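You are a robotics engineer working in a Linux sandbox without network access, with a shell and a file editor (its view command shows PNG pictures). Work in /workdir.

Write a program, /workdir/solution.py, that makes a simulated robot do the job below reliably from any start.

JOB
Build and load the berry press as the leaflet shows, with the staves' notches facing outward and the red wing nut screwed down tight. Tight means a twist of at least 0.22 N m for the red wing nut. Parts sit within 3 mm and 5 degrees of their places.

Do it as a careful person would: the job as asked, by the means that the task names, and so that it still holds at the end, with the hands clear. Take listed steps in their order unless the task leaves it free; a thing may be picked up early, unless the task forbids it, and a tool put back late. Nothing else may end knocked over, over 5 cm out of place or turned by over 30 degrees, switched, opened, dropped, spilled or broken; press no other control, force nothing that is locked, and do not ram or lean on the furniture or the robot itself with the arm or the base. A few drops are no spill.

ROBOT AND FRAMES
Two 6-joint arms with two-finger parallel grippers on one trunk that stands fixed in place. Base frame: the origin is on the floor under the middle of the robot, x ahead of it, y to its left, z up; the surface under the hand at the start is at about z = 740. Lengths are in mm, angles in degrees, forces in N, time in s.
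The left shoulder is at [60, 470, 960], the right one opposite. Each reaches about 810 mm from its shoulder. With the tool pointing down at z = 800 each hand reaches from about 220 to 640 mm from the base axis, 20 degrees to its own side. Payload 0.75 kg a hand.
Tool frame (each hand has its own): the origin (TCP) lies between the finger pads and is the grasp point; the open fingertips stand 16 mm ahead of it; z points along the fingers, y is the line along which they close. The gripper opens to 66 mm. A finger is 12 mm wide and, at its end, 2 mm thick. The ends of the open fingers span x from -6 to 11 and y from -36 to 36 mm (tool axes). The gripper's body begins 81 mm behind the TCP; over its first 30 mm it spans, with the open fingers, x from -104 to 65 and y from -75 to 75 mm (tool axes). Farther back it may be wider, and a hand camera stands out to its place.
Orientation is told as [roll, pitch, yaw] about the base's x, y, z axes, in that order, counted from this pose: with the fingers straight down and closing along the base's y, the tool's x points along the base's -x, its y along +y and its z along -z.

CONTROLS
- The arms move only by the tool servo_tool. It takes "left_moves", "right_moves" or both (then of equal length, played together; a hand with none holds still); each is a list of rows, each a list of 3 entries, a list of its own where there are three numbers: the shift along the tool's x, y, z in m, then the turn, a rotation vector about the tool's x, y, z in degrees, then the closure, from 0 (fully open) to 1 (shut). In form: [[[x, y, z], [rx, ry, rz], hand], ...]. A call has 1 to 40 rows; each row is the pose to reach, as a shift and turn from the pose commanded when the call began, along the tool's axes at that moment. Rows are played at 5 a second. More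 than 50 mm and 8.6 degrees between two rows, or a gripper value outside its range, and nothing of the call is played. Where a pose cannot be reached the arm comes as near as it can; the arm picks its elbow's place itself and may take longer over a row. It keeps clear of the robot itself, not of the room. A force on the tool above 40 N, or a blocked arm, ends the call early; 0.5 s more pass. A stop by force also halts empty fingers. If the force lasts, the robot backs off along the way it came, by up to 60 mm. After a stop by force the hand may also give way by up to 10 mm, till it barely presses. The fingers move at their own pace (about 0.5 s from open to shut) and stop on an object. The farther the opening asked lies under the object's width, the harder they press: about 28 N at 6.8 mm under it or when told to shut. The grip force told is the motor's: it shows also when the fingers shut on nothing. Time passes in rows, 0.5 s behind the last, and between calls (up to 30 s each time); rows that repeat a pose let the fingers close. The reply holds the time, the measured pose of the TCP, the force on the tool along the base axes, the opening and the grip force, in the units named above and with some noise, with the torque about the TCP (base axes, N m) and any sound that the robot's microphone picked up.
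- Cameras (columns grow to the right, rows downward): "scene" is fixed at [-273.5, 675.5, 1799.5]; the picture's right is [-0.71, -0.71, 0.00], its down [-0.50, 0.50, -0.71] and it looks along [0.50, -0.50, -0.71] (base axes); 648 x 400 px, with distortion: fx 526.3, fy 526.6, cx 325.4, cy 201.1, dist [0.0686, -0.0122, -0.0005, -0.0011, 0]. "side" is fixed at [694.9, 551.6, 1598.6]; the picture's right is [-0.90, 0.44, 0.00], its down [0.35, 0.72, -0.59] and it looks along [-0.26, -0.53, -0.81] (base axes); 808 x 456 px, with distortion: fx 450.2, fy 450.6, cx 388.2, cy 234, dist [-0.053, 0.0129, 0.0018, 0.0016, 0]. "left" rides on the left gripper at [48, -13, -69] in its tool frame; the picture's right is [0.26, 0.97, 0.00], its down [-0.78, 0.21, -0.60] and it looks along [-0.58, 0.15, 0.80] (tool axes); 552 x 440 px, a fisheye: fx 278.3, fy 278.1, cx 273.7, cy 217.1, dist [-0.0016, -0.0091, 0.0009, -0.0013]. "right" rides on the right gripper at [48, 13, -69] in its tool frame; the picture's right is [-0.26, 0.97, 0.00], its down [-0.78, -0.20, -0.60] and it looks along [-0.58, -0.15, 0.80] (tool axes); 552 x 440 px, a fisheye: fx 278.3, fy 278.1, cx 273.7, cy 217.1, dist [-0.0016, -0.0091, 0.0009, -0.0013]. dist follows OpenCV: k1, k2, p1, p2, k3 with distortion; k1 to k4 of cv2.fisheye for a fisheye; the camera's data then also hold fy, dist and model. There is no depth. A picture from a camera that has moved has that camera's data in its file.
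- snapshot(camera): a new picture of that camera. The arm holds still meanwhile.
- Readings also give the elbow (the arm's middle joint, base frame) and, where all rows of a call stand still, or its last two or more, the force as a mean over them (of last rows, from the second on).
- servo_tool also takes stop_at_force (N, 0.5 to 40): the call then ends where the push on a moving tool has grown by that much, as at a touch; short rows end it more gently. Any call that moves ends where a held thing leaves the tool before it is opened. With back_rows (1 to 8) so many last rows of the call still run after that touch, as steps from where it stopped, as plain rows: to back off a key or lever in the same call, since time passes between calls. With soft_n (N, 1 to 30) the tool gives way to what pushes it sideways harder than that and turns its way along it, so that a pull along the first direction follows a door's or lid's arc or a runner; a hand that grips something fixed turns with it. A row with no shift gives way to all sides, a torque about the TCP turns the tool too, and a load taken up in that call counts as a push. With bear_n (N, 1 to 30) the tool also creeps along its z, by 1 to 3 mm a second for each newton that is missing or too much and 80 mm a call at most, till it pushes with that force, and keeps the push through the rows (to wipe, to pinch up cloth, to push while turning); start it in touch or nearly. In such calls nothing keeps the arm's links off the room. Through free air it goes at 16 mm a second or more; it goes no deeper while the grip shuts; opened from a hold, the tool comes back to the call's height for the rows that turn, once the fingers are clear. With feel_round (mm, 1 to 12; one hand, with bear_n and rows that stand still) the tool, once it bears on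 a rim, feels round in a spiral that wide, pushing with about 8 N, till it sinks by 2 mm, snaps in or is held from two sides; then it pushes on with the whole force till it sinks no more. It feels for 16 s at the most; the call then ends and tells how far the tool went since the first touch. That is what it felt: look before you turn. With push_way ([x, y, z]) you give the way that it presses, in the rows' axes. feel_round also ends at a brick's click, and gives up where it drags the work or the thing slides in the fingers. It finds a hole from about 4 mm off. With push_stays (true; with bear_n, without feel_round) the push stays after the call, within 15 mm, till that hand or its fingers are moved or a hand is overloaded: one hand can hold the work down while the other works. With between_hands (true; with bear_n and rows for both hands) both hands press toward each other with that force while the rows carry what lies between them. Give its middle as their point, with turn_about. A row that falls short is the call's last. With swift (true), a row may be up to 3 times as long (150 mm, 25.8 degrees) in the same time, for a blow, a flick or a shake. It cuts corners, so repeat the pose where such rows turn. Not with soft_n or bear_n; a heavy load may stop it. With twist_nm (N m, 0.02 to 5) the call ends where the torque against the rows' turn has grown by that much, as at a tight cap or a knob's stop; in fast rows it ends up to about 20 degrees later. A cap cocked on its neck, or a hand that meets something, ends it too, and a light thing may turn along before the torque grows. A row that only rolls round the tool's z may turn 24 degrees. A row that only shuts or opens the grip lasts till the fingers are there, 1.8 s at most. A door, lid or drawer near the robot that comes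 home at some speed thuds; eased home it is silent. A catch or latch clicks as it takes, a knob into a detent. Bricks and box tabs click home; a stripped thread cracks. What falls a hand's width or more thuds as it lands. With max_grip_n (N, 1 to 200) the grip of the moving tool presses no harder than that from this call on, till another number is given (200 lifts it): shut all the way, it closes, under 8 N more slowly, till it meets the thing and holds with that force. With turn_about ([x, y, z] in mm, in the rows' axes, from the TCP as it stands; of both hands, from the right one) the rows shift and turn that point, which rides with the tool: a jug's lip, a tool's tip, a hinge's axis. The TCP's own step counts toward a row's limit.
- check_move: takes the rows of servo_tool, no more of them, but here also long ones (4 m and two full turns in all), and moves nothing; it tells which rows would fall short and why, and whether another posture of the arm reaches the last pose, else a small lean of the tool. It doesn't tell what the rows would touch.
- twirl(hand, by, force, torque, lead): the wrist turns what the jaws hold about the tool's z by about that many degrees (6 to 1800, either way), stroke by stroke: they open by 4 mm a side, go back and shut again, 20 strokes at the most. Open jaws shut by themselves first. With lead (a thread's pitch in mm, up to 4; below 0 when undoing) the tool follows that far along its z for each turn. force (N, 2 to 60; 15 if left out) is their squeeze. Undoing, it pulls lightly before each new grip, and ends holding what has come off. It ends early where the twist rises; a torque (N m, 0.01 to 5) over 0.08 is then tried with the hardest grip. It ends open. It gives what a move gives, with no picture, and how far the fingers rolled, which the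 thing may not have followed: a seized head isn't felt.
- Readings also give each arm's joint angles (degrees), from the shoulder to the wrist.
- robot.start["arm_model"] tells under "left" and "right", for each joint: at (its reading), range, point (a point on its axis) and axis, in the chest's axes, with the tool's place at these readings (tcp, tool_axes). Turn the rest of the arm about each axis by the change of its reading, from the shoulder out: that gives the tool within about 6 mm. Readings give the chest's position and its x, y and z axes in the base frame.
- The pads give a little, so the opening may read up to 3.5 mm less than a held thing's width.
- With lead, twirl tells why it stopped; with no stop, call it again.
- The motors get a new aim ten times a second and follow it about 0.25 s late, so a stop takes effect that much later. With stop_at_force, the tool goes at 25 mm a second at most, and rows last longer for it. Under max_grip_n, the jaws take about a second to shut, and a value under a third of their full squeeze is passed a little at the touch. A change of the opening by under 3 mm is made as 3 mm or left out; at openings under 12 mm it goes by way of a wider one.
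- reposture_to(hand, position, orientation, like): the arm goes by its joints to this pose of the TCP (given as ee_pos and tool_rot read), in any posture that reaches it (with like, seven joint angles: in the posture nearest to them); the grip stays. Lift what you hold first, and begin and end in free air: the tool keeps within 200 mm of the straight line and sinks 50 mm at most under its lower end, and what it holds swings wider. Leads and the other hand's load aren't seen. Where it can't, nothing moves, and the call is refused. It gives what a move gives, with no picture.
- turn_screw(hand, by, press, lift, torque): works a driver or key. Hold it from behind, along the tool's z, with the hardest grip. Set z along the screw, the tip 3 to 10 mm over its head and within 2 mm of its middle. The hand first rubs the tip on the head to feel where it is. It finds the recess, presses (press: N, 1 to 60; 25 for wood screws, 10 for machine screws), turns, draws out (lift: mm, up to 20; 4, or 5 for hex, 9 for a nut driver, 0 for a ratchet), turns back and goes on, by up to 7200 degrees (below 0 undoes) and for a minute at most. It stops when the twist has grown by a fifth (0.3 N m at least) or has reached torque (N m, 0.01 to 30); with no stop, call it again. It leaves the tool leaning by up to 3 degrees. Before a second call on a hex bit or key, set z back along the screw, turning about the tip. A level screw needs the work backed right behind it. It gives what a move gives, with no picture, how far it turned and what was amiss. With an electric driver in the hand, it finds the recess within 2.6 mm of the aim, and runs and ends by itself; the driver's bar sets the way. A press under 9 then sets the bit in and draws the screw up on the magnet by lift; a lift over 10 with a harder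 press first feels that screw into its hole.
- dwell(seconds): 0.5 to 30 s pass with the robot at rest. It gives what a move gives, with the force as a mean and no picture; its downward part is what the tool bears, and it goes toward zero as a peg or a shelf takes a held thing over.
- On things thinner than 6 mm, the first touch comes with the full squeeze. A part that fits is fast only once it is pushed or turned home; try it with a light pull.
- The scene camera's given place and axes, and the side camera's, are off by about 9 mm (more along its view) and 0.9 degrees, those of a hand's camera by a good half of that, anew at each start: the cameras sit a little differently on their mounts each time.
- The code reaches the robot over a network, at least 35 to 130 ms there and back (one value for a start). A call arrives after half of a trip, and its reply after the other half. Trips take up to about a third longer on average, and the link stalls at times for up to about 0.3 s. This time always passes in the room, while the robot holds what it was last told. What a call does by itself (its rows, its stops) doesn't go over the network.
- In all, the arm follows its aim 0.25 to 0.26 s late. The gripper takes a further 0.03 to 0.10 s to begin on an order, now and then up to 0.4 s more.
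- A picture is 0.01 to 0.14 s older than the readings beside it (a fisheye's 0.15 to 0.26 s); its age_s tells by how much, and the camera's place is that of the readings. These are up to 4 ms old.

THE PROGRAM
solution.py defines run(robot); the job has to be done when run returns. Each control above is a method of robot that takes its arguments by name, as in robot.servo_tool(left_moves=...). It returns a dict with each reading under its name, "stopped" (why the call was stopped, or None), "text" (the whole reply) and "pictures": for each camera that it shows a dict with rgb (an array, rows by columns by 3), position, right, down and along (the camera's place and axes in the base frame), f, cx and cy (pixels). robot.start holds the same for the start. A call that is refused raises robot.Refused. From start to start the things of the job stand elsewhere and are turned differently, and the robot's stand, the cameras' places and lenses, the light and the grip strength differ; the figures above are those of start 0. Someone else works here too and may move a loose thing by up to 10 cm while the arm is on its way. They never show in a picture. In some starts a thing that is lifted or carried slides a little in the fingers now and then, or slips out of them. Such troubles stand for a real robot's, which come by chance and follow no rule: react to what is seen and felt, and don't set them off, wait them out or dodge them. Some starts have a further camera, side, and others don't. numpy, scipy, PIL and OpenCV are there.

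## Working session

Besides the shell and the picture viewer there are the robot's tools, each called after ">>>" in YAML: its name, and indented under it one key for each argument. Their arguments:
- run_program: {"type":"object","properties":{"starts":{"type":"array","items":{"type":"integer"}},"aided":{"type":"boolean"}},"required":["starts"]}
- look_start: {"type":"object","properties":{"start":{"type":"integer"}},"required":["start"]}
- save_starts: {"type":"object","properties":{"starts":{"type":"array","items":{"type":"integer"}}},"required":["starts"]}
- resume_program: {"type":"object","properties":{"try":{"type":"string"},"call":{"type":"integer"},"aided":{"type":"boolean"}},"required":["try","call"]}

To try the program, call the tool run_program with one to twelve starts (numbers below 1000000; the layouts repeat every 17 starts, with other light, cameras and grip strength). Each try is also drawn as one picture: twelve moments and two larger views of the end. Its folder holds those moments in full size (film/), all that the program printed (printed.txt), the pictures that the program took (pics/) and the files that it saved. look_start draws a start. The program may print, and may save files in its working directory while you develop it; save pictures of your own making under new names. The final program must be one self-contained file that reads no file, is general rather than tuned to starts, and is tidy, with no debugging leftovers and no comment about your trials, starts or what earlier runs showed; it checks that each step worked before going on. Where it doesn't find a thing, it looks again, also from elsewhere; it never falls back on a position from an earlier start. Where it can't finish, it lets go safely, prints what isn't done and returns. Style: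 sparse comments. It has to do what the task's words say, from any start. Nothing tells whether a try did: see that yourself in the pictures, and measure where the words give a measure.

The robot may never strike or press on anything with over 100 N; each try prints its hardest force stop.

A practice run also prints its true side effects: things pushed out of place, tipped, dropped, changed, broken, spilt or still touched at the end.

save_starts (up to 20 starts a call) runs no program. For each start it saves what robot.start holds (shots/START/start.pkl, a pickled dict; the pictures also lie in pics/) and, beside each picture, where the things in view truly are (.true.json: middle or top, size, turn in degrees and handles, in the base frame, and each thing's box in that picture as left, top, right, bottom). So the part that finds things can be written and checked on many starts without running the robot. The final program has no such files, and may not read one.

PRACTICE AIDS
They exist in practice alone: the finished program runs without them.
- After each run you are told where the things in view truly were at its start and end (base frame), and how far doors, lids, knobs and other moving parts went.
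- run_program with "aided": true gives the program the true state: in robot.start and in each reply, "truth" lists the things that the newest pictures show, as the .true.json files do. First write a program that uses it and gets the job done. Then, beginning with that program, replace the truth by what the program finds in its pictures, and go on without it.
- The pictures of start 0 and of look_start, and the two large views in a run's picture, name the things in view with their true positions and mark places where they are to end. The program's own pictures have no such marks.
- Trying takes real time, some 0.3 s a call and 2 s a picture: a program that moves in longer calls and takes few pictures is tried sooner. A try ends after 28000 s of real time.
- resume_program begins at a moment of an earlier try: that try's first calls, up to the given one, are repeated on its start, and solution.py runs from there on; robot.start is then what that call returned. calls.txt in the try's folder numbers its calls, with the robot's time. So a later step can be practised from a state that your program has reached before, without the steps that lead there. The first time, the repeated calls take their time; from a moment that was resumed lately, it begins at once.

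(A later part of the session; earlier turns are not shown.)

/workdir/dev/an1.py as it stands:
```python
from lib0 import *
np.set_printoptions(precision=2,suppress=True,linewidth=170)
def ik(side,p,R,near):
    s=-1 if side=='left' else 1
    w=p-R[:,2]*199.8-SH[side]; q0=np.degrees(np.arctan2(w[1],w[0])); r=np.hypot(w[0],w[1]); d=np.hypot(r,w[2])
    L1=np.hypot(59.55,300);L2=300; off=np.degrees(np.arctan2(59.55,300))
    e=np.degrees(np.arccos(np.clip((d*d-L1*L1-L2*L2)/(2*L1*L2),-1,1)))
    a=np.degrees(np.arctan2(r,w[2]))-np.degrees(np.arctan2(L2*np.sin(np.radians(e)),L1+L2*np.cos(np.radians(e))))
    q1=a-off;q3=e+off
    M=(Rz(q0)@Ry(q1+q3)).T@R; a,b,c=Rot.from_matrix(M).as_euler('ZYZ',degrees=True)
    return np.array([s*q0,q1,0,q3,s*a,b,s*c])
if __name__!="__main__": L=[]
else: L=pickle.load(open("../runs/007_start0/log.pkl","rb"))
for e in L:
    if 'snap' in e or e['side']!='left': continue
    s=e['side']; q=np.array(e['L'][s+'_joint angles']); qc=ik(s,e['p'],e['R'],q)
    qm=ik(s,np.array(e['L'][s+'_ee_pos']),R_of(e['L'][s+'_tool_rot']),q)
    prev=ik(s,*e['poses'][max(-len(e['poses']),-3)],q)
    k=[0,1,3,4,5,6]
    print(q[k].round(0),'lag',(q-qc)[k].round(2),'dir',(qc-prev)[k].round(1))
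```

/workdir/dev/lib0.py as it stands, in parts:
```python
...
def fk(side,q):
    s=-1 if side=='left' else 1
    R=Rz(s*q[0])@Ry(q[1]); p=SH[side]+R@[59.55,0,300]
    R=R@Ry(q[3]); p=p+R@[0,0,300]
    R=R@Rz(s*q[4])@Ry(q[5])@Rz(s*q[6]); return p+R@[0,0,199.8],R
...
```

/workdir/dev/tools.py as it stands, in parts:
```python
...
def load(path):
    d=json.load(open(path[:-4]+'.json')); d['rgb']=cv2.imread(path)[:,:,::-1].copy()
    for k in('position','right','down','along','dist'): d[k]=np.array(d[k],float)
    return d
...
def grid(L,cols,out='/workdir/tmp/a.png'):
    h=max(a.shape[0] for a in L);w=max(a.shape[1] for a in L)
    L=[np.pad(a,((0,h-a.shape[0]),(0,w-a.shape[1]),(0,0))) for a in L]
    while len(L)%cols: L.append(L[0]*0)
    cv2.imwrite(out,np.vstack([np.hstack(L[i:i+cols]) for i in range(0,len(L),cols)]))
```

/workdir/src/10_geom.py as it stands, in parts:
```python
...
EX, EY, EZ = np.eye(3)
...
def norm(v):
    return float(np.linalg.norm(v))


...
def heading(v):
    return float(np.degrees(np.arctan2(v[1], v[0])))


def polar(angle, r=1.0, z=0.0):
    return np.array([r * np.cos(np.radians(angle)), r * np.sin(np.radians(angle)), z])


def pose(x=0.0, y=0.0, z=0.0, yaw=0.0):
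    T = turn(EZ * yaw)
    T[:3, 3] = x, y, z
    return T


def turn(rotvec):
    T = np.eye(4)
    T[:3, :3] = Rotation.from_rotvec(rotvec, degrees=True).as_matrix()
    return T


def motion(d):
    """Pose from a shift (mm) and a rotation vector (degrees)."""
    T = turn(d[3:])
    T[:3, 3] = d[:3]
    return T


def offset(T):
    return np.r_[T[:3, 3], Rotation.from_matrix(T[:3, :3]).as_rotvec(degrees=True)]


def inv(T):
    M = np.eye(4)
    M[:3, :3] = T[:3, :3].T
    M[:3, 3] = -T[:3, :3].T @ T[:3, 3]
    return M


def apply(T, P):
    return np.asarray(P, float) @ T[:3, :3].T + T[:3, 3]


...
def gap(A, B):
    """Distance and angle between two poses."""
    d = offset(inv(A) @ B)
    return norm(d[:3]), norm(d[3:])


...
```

View /workdir/tmp/a.png

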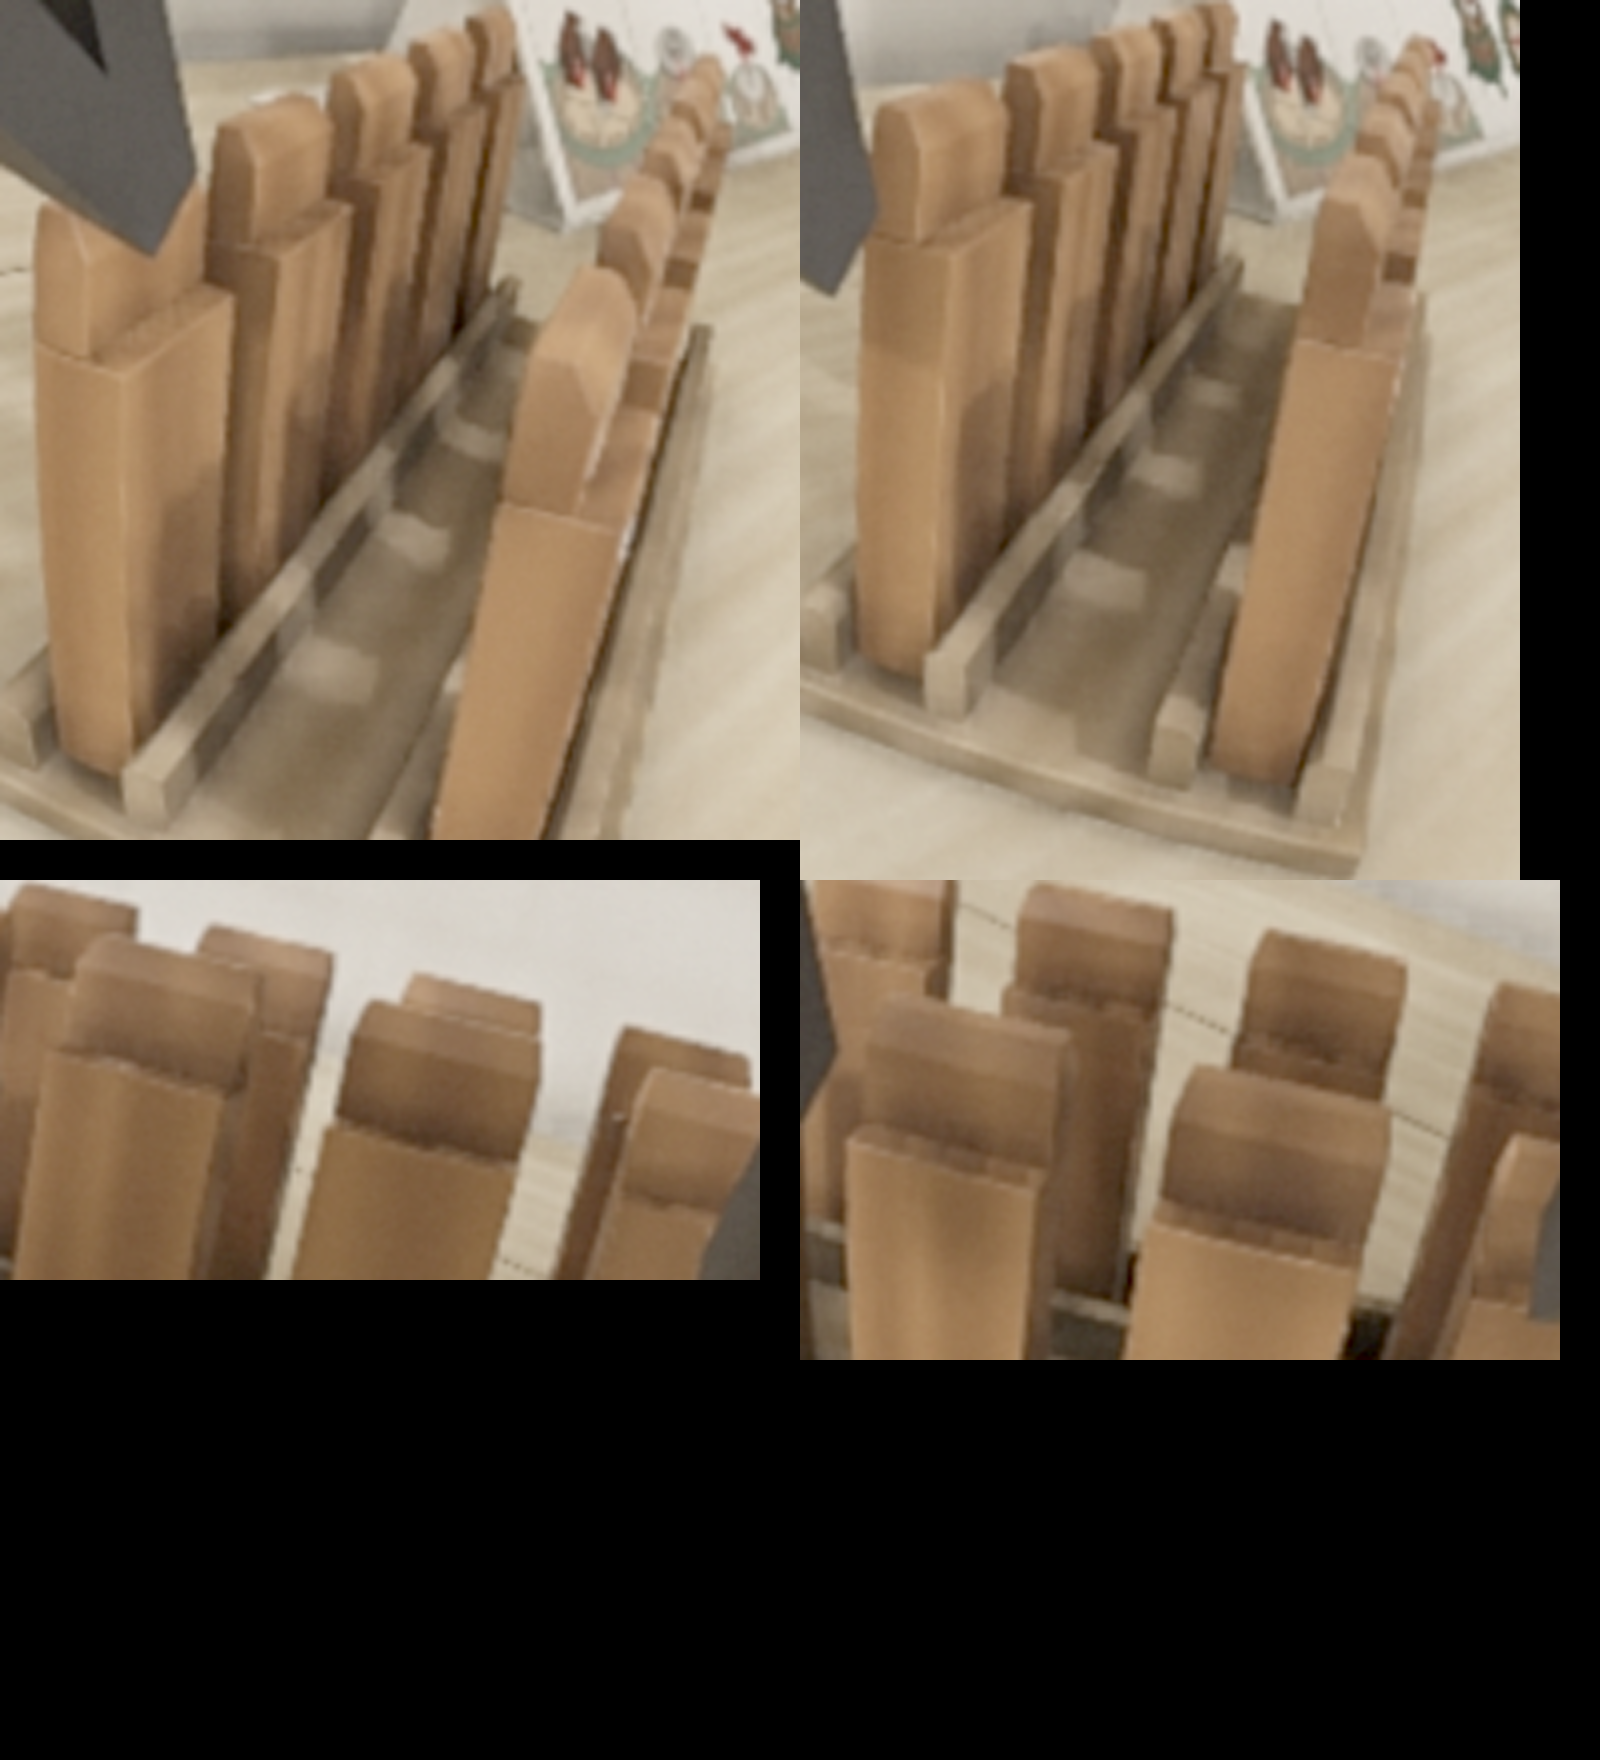

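```bash
cd /workdir/dev; cat > lay.py <<'E'
import json,glob,numpy as np,cv2
from tools import grid
def truth(n):
    T={}
    for f in glob.glob(f'/workdir/shots/{n}/pics/*.true.json'):
        for t in json.load(open(f))['things']: T[(t['name'],*t['centre'])]=t
    return list(T.values())
if __name__=='__main__':
  L=[]
  for n in range(17):
    s=.27; a=np.full((170,330,3),255,np.uint8)
    P=lambda p:(int((620-p[1])*s),int((730-p[0])*s))
    cv2.circle(a,P((60,470)),int(497*s),(200,200,200)); cv2.circle(a,P((60,-470)),int(560*s),(200,200,200))
    for t in truth(n):
        y=np.radians(t['yaw']); X=np.array([np.cos(y),np.sin(y)]);Y=np.array([-X[1],X[0]]);c=np.array(t['centre'][:2])
        if 'base' in t['name']:
            c=c+9.5*Y; cv2.circle(a,P(c),int(97*s),(0,130,0),2)
            for g in(90,210,330): cv2.circle(a,P(c+100*(X*np.cos(np.radians(g))+Y*np.sin(np.radians(g)))),3,(0,0,0),-1)
            u=np.array([60,470])-c; d=np.linalg.norm(u); cv2.circle(a,P(c+u/d*max(0,d-497)),int(100*s),(0,0,255))
        elif 'hoop' in t['name']: cv2.circle(a,P(c),int(73*s),(0,130,0)); cv2.line(a,P(c-92*X),P(c+92*X),(0,130,0))
        else: cv2.fillPoly(a,[np.array([P(c+X*i*t['size'][0]/2+Y*j*t['size'][1]/2) for i,j in((1,1),(1,-1),(-1,-1),(-1,1))])],{'p':(200,0,200),'o':(0,100,200),'h':(0,200,200)}[t['name'][0]] if 'block' not in t['name'] else (0,0,80))
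    cv2.putText(a,str(n),(4,14),0,.5,(0,0,0)); a[-1]=0;a[:,-1]=0; L.append(a)
  grid(L,4)
E
python3 lay.py
```

```text
(no output)
```

View /workdir/tmp/a.png

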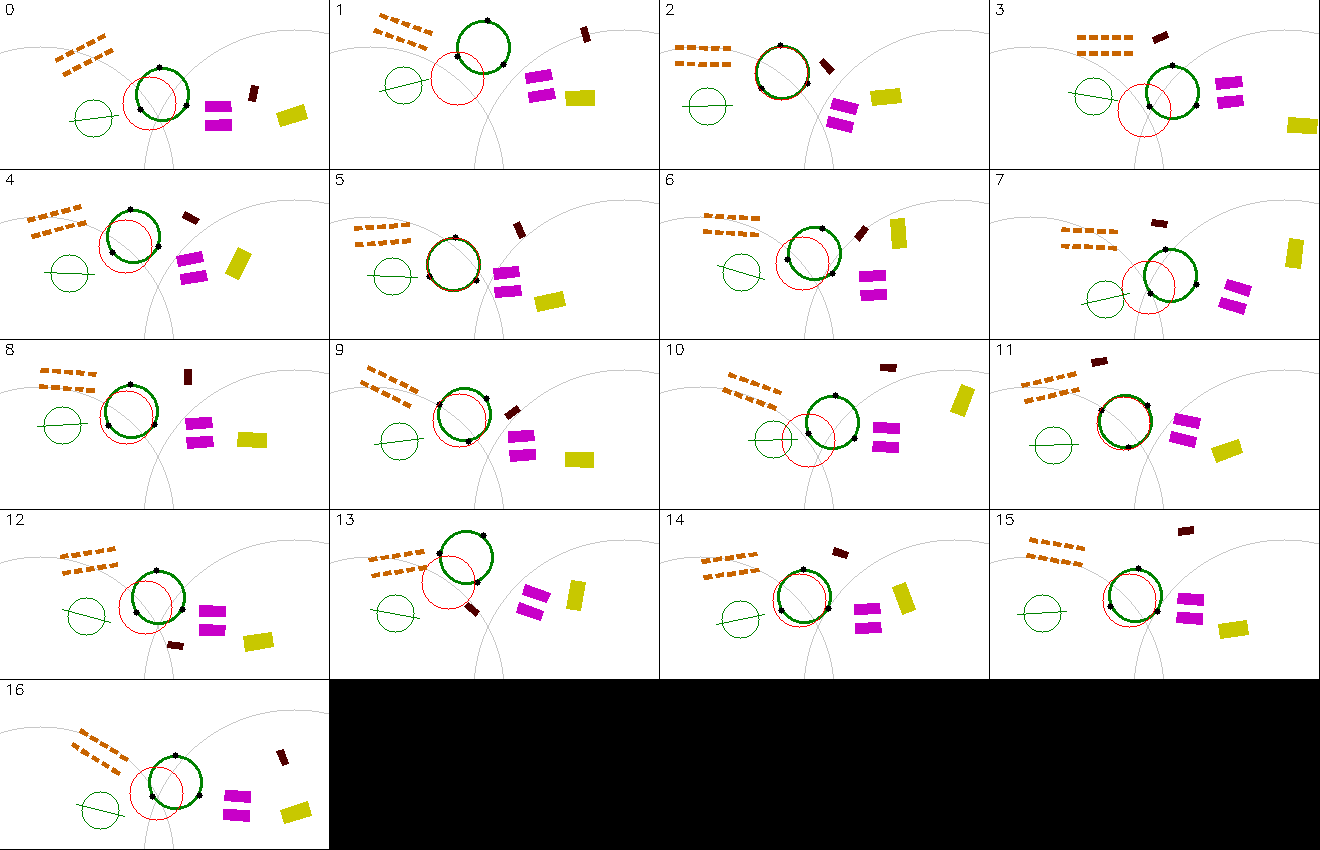

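```bash
cd /workdir/dev; cat > t1.py <<'E'
from an1 import *
from lay import truth
for n in range(17):
    S=pickle.load(open(f'../shots/{n}/start.pkl','rb')); o=[]
    for s in('left','right'):
        p,R=fk(s,S[s+'_joint angles']); o+=[np.abs(p-S[s+'_ee_pos']).max().round(1),np.round(S[s+'_ee_pos']).astype(int).tolist(),S[s+'_tool_rot']]
    print(n,*o,min(t['foot_top_z'][0] for t in truth(n)),S['chest position'])
print(S.keys()); print({k:v for k,v in S['pictures']['left'].items() if k!='rgb'}.keys())
E
python3 t1.py
```

```text
0 0.2 [329, 129, 1033] [0.8, 0.6, -0.2] 0.4 [382, -232, 1033] [-0.5, 0.7, 0.2] 740.0 [-0.1, -0.0, 960.0]
1 0.5 [306, 737, 1062] [-1.1, 1.0, 0.2] 0.2 [277, -78, 1066] [-0.7, 0.5, 0.2] 740.0 [0.0, 0.1, 960.0]
2 0.2 [322, 267, 1114] [0.4, 0.6, -0.1] 0.5 [289, 8, 1038] [-2.1, 1.0, 0.2] 740.0 [-0.2, -0.0, 959.9]
3 0.3 [363, 667, 980] [-0.9, 1.3, 0.2] 0.2 [415, -264, 1020] [-0.4, 0.7, 0.3] 740.0 [-0.0, -0.0, 959.9]
4 0.6 [348, 232, 1092] [0.6, 0.6, 0.0] 0.5 [348, -51, 990] [-0.8, 0.5, 0.2] 740.0 [0.0, 0.0, 960.0]
5 0.3 [337, 310, 1079] [0.3, 0.7, -0.1] 0.4 [350, -41, 1026] [-0.8, 0.5, 0.2] 740.0 [-0.1, -0.1, 960.0]
6 0.4 [310, 170, 1098] [0.7, 0.5, -0.2] 0.4 [338, -103, 1048] [-0.8, 0.6, 0.2] 740.0 [-0.2, -0.1, 959.9]
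7 0.1 [339, 99, 1044] [0.8, 0.6, -0.2] 0.2 [344, -238, 1019] [-0.5, 0.6, 0.1] 740.0 [-0.1, 0.1, 959.9]
8 0.2 [288, 752, 1016] [-1.3, 1.0, 0.1] 0.5 [344, -76, 990] [-0.7, 0.4, 0.1] 740.0 [0.0, -0.0, 960.0]
9 0.4 [371, 278, 1049] [0.4, 0.6, -0.1] 0.2 [349, -53, 1015] [-0.9, 0.5, 0.2] 740.0 [-0.0, 0.1, 959.9]
10 0.5 [320, 150, 1063] [0.7, 0.7, -0.1] 0.1 [314, -162, 1053] [-0.7, 0.6, 0.2] 740.0 [-0.1, -0.2, 959.9]
11 0.3 [364, 204, 1032] [0.4, 0.8, -0.2] 0.4 [344, -69, 1023] [-0.6, 0.7, 0.3] 740.0 [-0.0, -0.0, 959.9]
12 0.4 [320, 151, 1051] [0.8, 0.6, -0.2] 0.2 [261, -124, 1095] [-0.7, 0.4, 0.2] 740.0 [0.0, -0.0, 960.2]
13 0.5 [346, 234, 1067] [0.5, 0.7, -0.1] 0.4 [343, -83, 1029] [-0.7, 0.6, 0.2] 740.0 [-0.2, 0.1, 960.2]
14 0.4 [432, 312, 1038] [0.3, 0.7, -0.2] 0.2 [332, -117, 990] [-0.6, 0.6, 0.3] 740.0 [0.0, -0.0, 960.0]
15 0.3 [310, 169, 1052] [0.7, 0.6, -0.2] 0.4 [339, -96, 1034] [-0.8, 0.6, 0.2] 740.0 [-0.0, -0.1, 960.0]
16 0.4 [328, 132, 990] [0.6, 0.5, 0.0] 0.5 [371, -190, 991] [-0.6, 0.7, 0.2] 740.0 [0.1, 0.0, 959.9]
dict_keys(['stopped', 'text', 'clock', 'left_ee_pos', 'left_tool_rot', 'left_force', 'left_wrist_torque', 'left_gripper_width', 'left_grasp_force', 'left_joint angles', 'left_elbow', 'right_ee_pos', 'right_tool_rot', 'right_force', 'right_wrist_torque', 'right_gripper_width', 'right_grasp_force', 'right_joint angles', 'right_elbow', 'chest position', 'chest axes', 'pictures', 'arm_model'])
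dict_keys(['position', 'right', 'down', 'along', 'f', 'cx', 'cy', 'fy', 'dist', 'model', 'age_s'])
```

```bash
cd /workdir; cat > dev/calrun.py <<'E'
import pickle,time
SHOULDER = {'left': np.array([60.0, 470.0, 960.0]), 'right': np.array([60.0, -470.0, 960.0])}
DOWN = turn(EY * 180)
def forward(side, q):
    T = pose(*SHOULDER[side], q[0]) @ turn(EY * q[1]) @ pose(59.55, 0, 300) @ turn(EY * q[2]) @ pose(z=300, yaw=q[3])
    return T @ turn(EY * q[4]) @ pose(z=199.8, yaw=q[5])
def span(side,T): return norm(apply(T,[0,0,-199.8])-SHOULDER[side])
def joints(side, T):
    w = apply(T, [0, 0, -199.8]) - SHOULDER[side]
    upper, bend = np.hypot(59.55, 300), np.arctan2(59.55, 300)
    elbow = np.arccos(np.clip((w @ w - upper ** 2 - 300 ** 2) / (600 * upper), -1, 1))
    lift = np.arctan2(np.hypot(w[0], w[1]), w[2]) - np.arctan2(300 * np.sin(elbow), upper + 300 * np.cos(elbow))
    q = np.r_[heading(w), np.degrees([lift - bend, elbow + bend])]
    M = (inv(pose(yaw=q[0]) @ turn(EY * (q[1] + q[2]))) @ T)[:3, :3]
    return np.r_[q, heading(M[:, 2]), np.degrees(np.arccos(np.clip(M[2, 2], -1, 1))), heading(M[2] * [-1, 1, 1])]
def read(reply,side):
    T=np.eye(4); T[:3,:3]=Rotation.from_euler('xyz',reply[side+'_tool_rot'],degrees=True).as_matrix(); T[:3,3]=reply[side+'_ee_pos']; return T@DOWN
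class Arm:
    def __init__(s,robot,side):
        s.robot,s.side=robot,side; s.reading=read(robot.start,side); s.closure=0.; s.command=s.reading
    def sync(s):
        T=s.command; r=s.robot.reposture_to(hand=s.side,position=T[:3,3].tolist(),orientation=Rotation.from_matrix((T@DOWN)[:3,:3]).as_euler('xyz',degrees=True).tolist())
        s.reading=read(r,s.side); return r
    def play(s,poses,**kw):
        while poses:
            n=min(40,len(poses))
            while gap(s.command,poses[n-1])[1]>170 or sum(gap(a,b)[1] for a,b in zip([s.command]+poses[:n-1],poses[:n]))>175: n-=1
            rows=[[(d[:3]/1000).tolist(),d[3:].tolist(),s.closure] for d in (offset(inv(s.command)@T) for T in poses[:n])]
            r=s.robot.servo_tool(**{s.side+'_moves':rows},**kw); s.reading=read(r,s.side); s.command=poses[n-1]; poses=poses[n:]; s.reply=r
            if r['stopped'] or 'as far as' in r['text'] or 'short' in r['text']: print('ODD',r['stopped'],r['text'][:200]); s.command=s.reading; s.sync(); break
    def byjoints(s,q1,hold=2):
        q0=joints(s.side,s.command); n=1
        while True:
            P=[forward(s.side,q0+(q1-q0)*k/n) for k in range(n+1)]
            g=np.max([gap(a,b) for a,b in zip(P,P[1:])],0)
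            if g[0]<48 and g[1]<8.4: break
            n+=1
        s.play(P[1:]+[P[-1]]*hold)
def run(robot):
    A={s:Arm(robot,s) for s in SHOULDER}; D=[]
    b=[t for t in robot.start['truth'] if t['name']=='press base'][0]
    B=pose(*b['centre'][:2],740,b['yaw'])@pose(y=9.5)
    for a in A.values():
        t=time.time(); r=a.sync(); print(r['text'][:80],time.time()-t,offset(inv(a.command)@a.reading).round(1))
    park={'left':pose(330,470,1060)@DOWN,'right':pose(330,-470,1060)@DOWN}
    rng=np.random.default_rng(1)
    for s in ('right','left'): A[s].byjoints(joints(s,park[s]))
    for s,a in A.items():
        Q=[]
        while len(Q)<15:
            T=pose(*(B[:3,3]+polar(rng.uniform(0,360),rng.uniform(0,200),rng.uniform(255,330))),0)@turn(polar(rng.uniform(0,360),rng.uniform(0,40)))@pose(yaw=rng.uniform(-180,180))@DOWN
            c=T@motion(np.array([47.7,-12.55,-69.1,-31.169,-23.951,72.437]) if s=='left' else np.array([47.4,12.55,-69.85,-25.687,-33.353,100.797]))
            p=apply(inv(c),B[:3,3]+[0,0,60]); p=p/p[2]; q=joints(s,T)
            if span(s,T)<590 and abs(p[0])<.3 and -.65<p[1]<-.1 and (apply(inv(c),B[:3,3])[2]>0) and abs(q[3])<70 and 25<q[4]<120 and abs(q[5])<170 and T[0,3]>270 and abs(q[0])<80: Q.append(q)
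        Q.sort(key=lambda q:q[5])
        def shot(dq):
            t=time.time(); pic=robot.snapshot(camera=s)['pictures'][s]
            D.append(dict(side=s,pic=pic,reading=a.reading,command=a.command,dq=dq,B=B)); return time.time()-t
        for i,q in enumerate(Q):
            dq=q-joints(s,a.command); t=time.time(); a.byjoints(q); t=time.time()-t; u=shot(dq)
            if i%5==2:
                d=np.sign(dq)*3; a.byjoints(q+d,0); a.byjoints(q); shot(-d)
        print('call',t,'snap',u)
        a.byjoints(joints(s,park[s]))
    pickle.dump(D,open('cal.pkl','wb'))
E
cat src/10_geom.py dev/calrun.py > solution.py
```

```text
(no output)
```

>>> run_program:
  starts: [0,7,12]
  aided: true

```text
start 0: the program ran to its end; ended at 99 s after 86 calls; force stops 0; side effects: none; picture: runs/010_start0/film.png
truly, at the start (base frame, mm): press base middle [372.0, 18.0, 848.0], turned -84.0 degrees; oak stave middle [458.0, 373.0, 795.0], turned -63.0 degrees; oak stave middle [479.0, 334.0, 795.0], turned -63.0 degrees; oak stave middle [499.0, 295.0, 795.0], turned -63.0 degrees; oak stave middle [519.0, 255.0, 795.0], turned -63.0 degrees; oak stave middle [539.0, 216.0, 795.0], turned -63.0 degrees; oak stave middle [512.0, 400.0, 795.0], turned -63.0 degrees; oak stave middle [532.0, 361.0, 795.0], turned -63.0 degrees; oak stave middle [552.0, 322.0, 795.0], turned -63.0 degrees; oak stave middle [572.0, 283.0, 795.0], turned -63.0 degrees; oak stave middle [592.0, 244.0, 795.0], turned -63.0 degrees; green hoop middle [291.0, 272.0, 748.0], turned -82.0 degrees; pulp bag middle [336.0, -188.0, 775.0], turned -89.0 degrees; half board middle [301.0, -461.0, 760.0], turned -73.0 degrees; press block middle [383.0, -319.0, 758.0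], turned 79.0 degrees; pulp bag middle [266.0, -189.0, 775.0], turned 91.0 degrees
truly, at the end (base frame, mm): press base middle [372.0, 18.0, 848.0], turned -84.0 degrees; oak stave middle [458.0, 373.0, 795.0], turned -63.0 degrees; oak stave middle [479.0, 334.0, 795.0], turned -63.0 degrees; oak stave middle [499.0, 295.0, 795.0], turned -63.0 degrees; oak stave middle [519.0, 255.0, 795.0], turned -63.0 degrees; oak stave middle [539.0, 216.0, 795.0], turned -63.0 degrees; oak stave middle [512.0, 400.0, 795.0], turned -63.0 degrees; oak stave middle [532.0, 361.0, 795.0], turned -63.0 degrees; oak stave middle [552.0, 322.0, 795.0], turned -63.0 degrees; oak stave middle [572.0, 283.0, 795.0], turned -63.0 degrees; oak stave middle [592.0, 244.0, 795.0], turned -63.0 degrees; green hoop middle [291.0, 272.0, 748.0], turned -82.0 degrees; pulp bag middle [336.0, -188.0, 775.0], turned -89.0 degrees; half board middle [301.0, -461.0, 760.0], turned -73.0 degrees; press block middle [383.0, -319.0, 758.0], turned 79.0 degrees; pulp bag middle [266.0, -189.0, 775.0], turned 91.0 degrees
clock: 0.8
left_ee_pos: [329.0, 128.9, 1031.3]
left_tool_rot: [1.1, 0.8, -0.2]
l 0.8608980178833008 [-0.4 -0.1  2.1 -0.3  0.2  0. ]
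clock: 1.6
left_ee_pos: [328.9, 128.9, 1031.0]
left_tool_rot: [1.1, 0.8, -0.2]
l 0.7430469989776611 [-0.   0.   1.6  0.2  0.2 -0. ]
call 1.9545061588287354 snap 1.4780628681182861
call 1.642547607421875 snap 1.4254989624023438

start 7: the program ran to its end; ended at 104 s after 86 calls; force stops 0; side effects: none; picture: runs/010_start7/film.png
truly, at the start (base frame, mm): press base middle [329.0, -51.0, 848.0], turned -78.0 degrees; oak stave middle [448.0, 342.0, 795.0], turned -92.0 degrees; oak stave middle [446.0, 298.0, 795.0], turned -92.0 degrees; oak stave middle [445.0, 254.0, 795.0], turned -92.0 degrees; oak stave middle [443.0, 210.0, 795.0], turned -92.0 degrees; oak stave middle [441.0, 166.0, 795.0], turned -92.0 degrees; oak stave middle [508.0, 339.0, 795.0], turned -92.0 degrees; oak stave middle [506.0, 295.0, 795.0], turned -92.0 degrees; oak stave middle [505.0, 251.0, 795.0], turned -92.0 degrees; oak stave middle [503.0, 207.0, 795.0], turned -92.0 degrees; oak stave middle [501.0, 163.0, 795.0], turned -92.0 degrees; green hoop middle [252.0, 192.0, 748.0], turned -77.0 degrees; pulp bag middle [294.0, -299.0, 775.0], turned -107.0 degrees; half board middle [421.0, -509.0, 760.0], turned -7.0 degrees; press block middle [531.0, -9.0, 758.0], turned 172.0 degrees; pulp bag middle [227.0, -279.0, 775.0], turned 73.0 degrees
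truly, at the end (base frame, mm): press base middle [329.0, -51.0, 848.0], turned -78.0 degrees; oak stave middle [448.0, 342.0, 795.0], turned -92.0 degrees; oak stave middle [446.0, 298.0, 795.0], turned -92.0 degrees; oak stave middle [445.0, 254.0, 795.0], turned -92.0 degrees; oak stave middle [443.0, 210.0, 795.0], turned -92.0 degrees; oak stave middle [441.0, 166.0, 795.0], turned -92.0 degrees; oak stave middle [508.0, 339.0, 795.0], turned -92.0 degrees; oak stave middle [506.0, 295.0, 795.0], turned -92.0 degrees; oak stave middle [505.0, 251.0, 795.0], turned -92.0 degrees; oak stave middle [503.0, 207.0, 795.0], turned -92.0 degrees; oak stave middle [501.0, 163.0, 795.0], turned -92.0 degrees; green hoop middle [252.0, 192.0, 748.0], turned -77.0 degrees; pulp bag middle [294.0, -299.0, 775.0], turned -107.0 degrees; half board middle [421.0, -509.0, 760.0], turned -7.0 degrees; press block middle [531.0, -9.0, 758.0], turned 172.0 degrees; pulp bag middle [227.0, -279.0, 775.0], turned 73.0 degrees
clock: 0.8
left_ee_pos: [339.1, 98.7, 1040.3]
left_tool_rot: [1.3, 0.9, -0.2]
le 0.8368833065032959 [-0.4 -0.4  4.2 -0.5  0.3  0. ]
clock: 1.7
left_ee_pos: [339.1, 98.7, 1039.8]
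left_tool_rot: [1.4, 0.9, -0.2]
le 0.7496035099029541 [-0.3 -0.1  1.7  0.2  0.1 -0. ]
call 1.2774083614349365 snap 1.482999324798584
call 2.86179518699646 snap 1.4809231758117676

start 12: the program ran to its end; ended at 100 s after 86 calls; force stops 0; side effects: none; picture: runs/010_start12/film.png
truly, at the start (base frame, mm): press base middle [397.0, 32.0, 848.0], turned -86.0 degrees; oak stave middle [498.0, 373.0, 795.0], turned -81.0 degrees; oak stave middle [505.0, 330.0, 795.0], turned -81.0 degrees; oak stave middle [511.0, 286.0, 795.0], turned -81.0 degrees; oak stave middle [518.0, 242.0, 795.0], turned -81.0 degrees; oak stave middle [525.0, 199.0, 795.0], turned -81.0 degrees; oak stave middle [558.0, 382.0, 795.0], turned -81.0 degrees; oak stave middle [564.0, 338.0, 795.0], turned -81.0 degrees; oak stave middle [571.0, 295.0, 795.0], turned -81.0 degrees; oak stave middle [577.0, 251.0, 795.0], turned -81.0 degrees; oak stave middle [584.0, 208.0, 795.0], turned -81.0 degrees; green hoop middle [337.0, 300.0, 748.0], turned -106.0 degrees; pulp bag middle [355.0, -167.0, 775.0], turned -91.0 degrees; half board middle [242.0, -337.0, 760.0], turned -81.0 degrees; press block middle [229.0, -29.0, 758.0], turned 172.0 degrees; pulp bag middle [285.0, -166.0, 775.0], turned 89.0 degrees
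truly, at the end (base frame, mm): press base middle [397.0, 32.0, 848.0], turned -86.0 degrees; oak stave middle [498.0, 373.0, 795.0], turned -81.0 degrees; oak stave middle [505.0, 330.0, 795.0], turned -81.0 degrees; oak stave middle [511.0, 286.0, 795.0], turned -81.0 degrees; oak stave middle [518.0, 242.0, 795.0], turned -81.0 degrees; oak stave middle [525.0, 199.0, 795.0], turned -81.0 degrees; oak stave middle [558.0, 382.0, 795.0], turned -81.0 degrees; oak stave middle [564.0, 338.0, 795.0], turned -81.0 degrees; oak stave middle [571.0, 295.0, 795.0], turned -81.0 degrees; oak stave middle [577.0, 251.0, 795.0], turned -81.0 degrees; oak stave middle [584.0, 208.0, 795.0], turned -81.0 degrees; green hoop middle [337.0, 300.0, 748.0], turned -106.0 degrees; pulp bag middle [355.0, -167.0, 775.0], turned -91.0 degrees; half board middle [242.0, -337.0, 760.0], turned -81.0 degrees; press block middle [229.0, -29.0, 758.0], turned 172.0 degrees; pulp bag middle [285.0, -166.0, 775.0], turned 89.0 degrees
clock: 0.8
left_ee_pos: [319.9, 150.6, 1048.9]
left_tool_rot: [1.0, 0.7, -0.1]
l 0.7348153591156006 [ 0.1 -0.1  1.9 -0.2  0.1 -0.1]
clock: 1.6
left_ee_pos: [319.9, 150.7, 1048.7]
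left_tool_rot: [1.0, 0.7, -0.1]
l 0.6419425010681152 [-0.4  0.7  2.1  0.3  0.1 -0. ]
call 1.8308124542236328 snap 2.0622477531433105
call 1.9832959175109863 snap 1.842982292175293
```

```bash
cd /workdir/dev; python3 - <<'E'
import pickle,numpy as np,cv2
from tools import grid
L=[]
for n in range(17):
    S=pickle.load(open(f'../shots/{n}/start.pkl','rb'))
    for s in('left','right'): L.append(cv2.resize(S['pictures'][s]['rgb'][::-1,::-1,::-1],None,fx=.36,fy=.36,interpolation=cv2.INTER_AREA))
grid(L,7)
E
```

```text
(no output)
```

View /workdir/tmp/a.png

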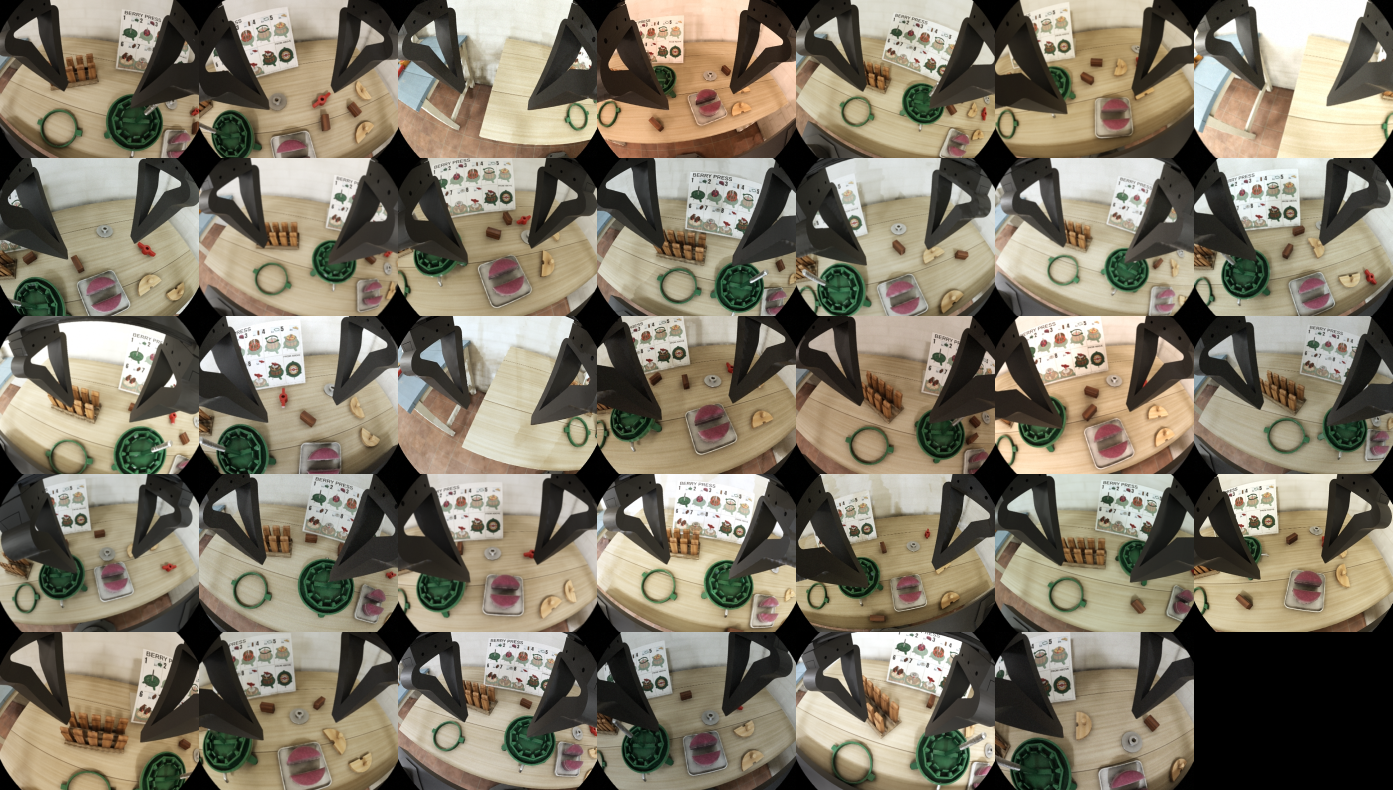

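```bash
cd /workdir; cat src/10_geom.py dev/calrun.py > solution.py; cat >> solution.py <<'E'
def run(robot):
    A={s:Arm(robot,s) for s in SHOULDER}; D=[]
    for a in A.values(): a.sync()
    park={'left':pose(330,470,1060)@DOWN,'right':pose(330,-470,1060)@DOWN}
    for s in ('right','left'): A[s].byjoints(joints(s,park[s]))
    for s,a in A.items():
        g=-1 if s=='left' else 1
        for h,r in((-5,270),(25,270),(55,290),(55,470),(25,470),(-5,470)):
            T=pose(*(SHOULDER[s]+polar(g*h,r,70)),g*h)@turn(EY*-12)@DOWN
            q=joints(s,T); dq=q-joints(s,a.command); a.byjoints(q)
            D.append(dict(side=s,pic=robot.snapshot(camera=s)['pictures'][s],reading=a.reading,command=a.command,dq=dq))
        a.byjoints(joints(s,park[s]))
    pickle.dump(D,open('sv.pkl','wb'))
E
```

```text
(no output)
```

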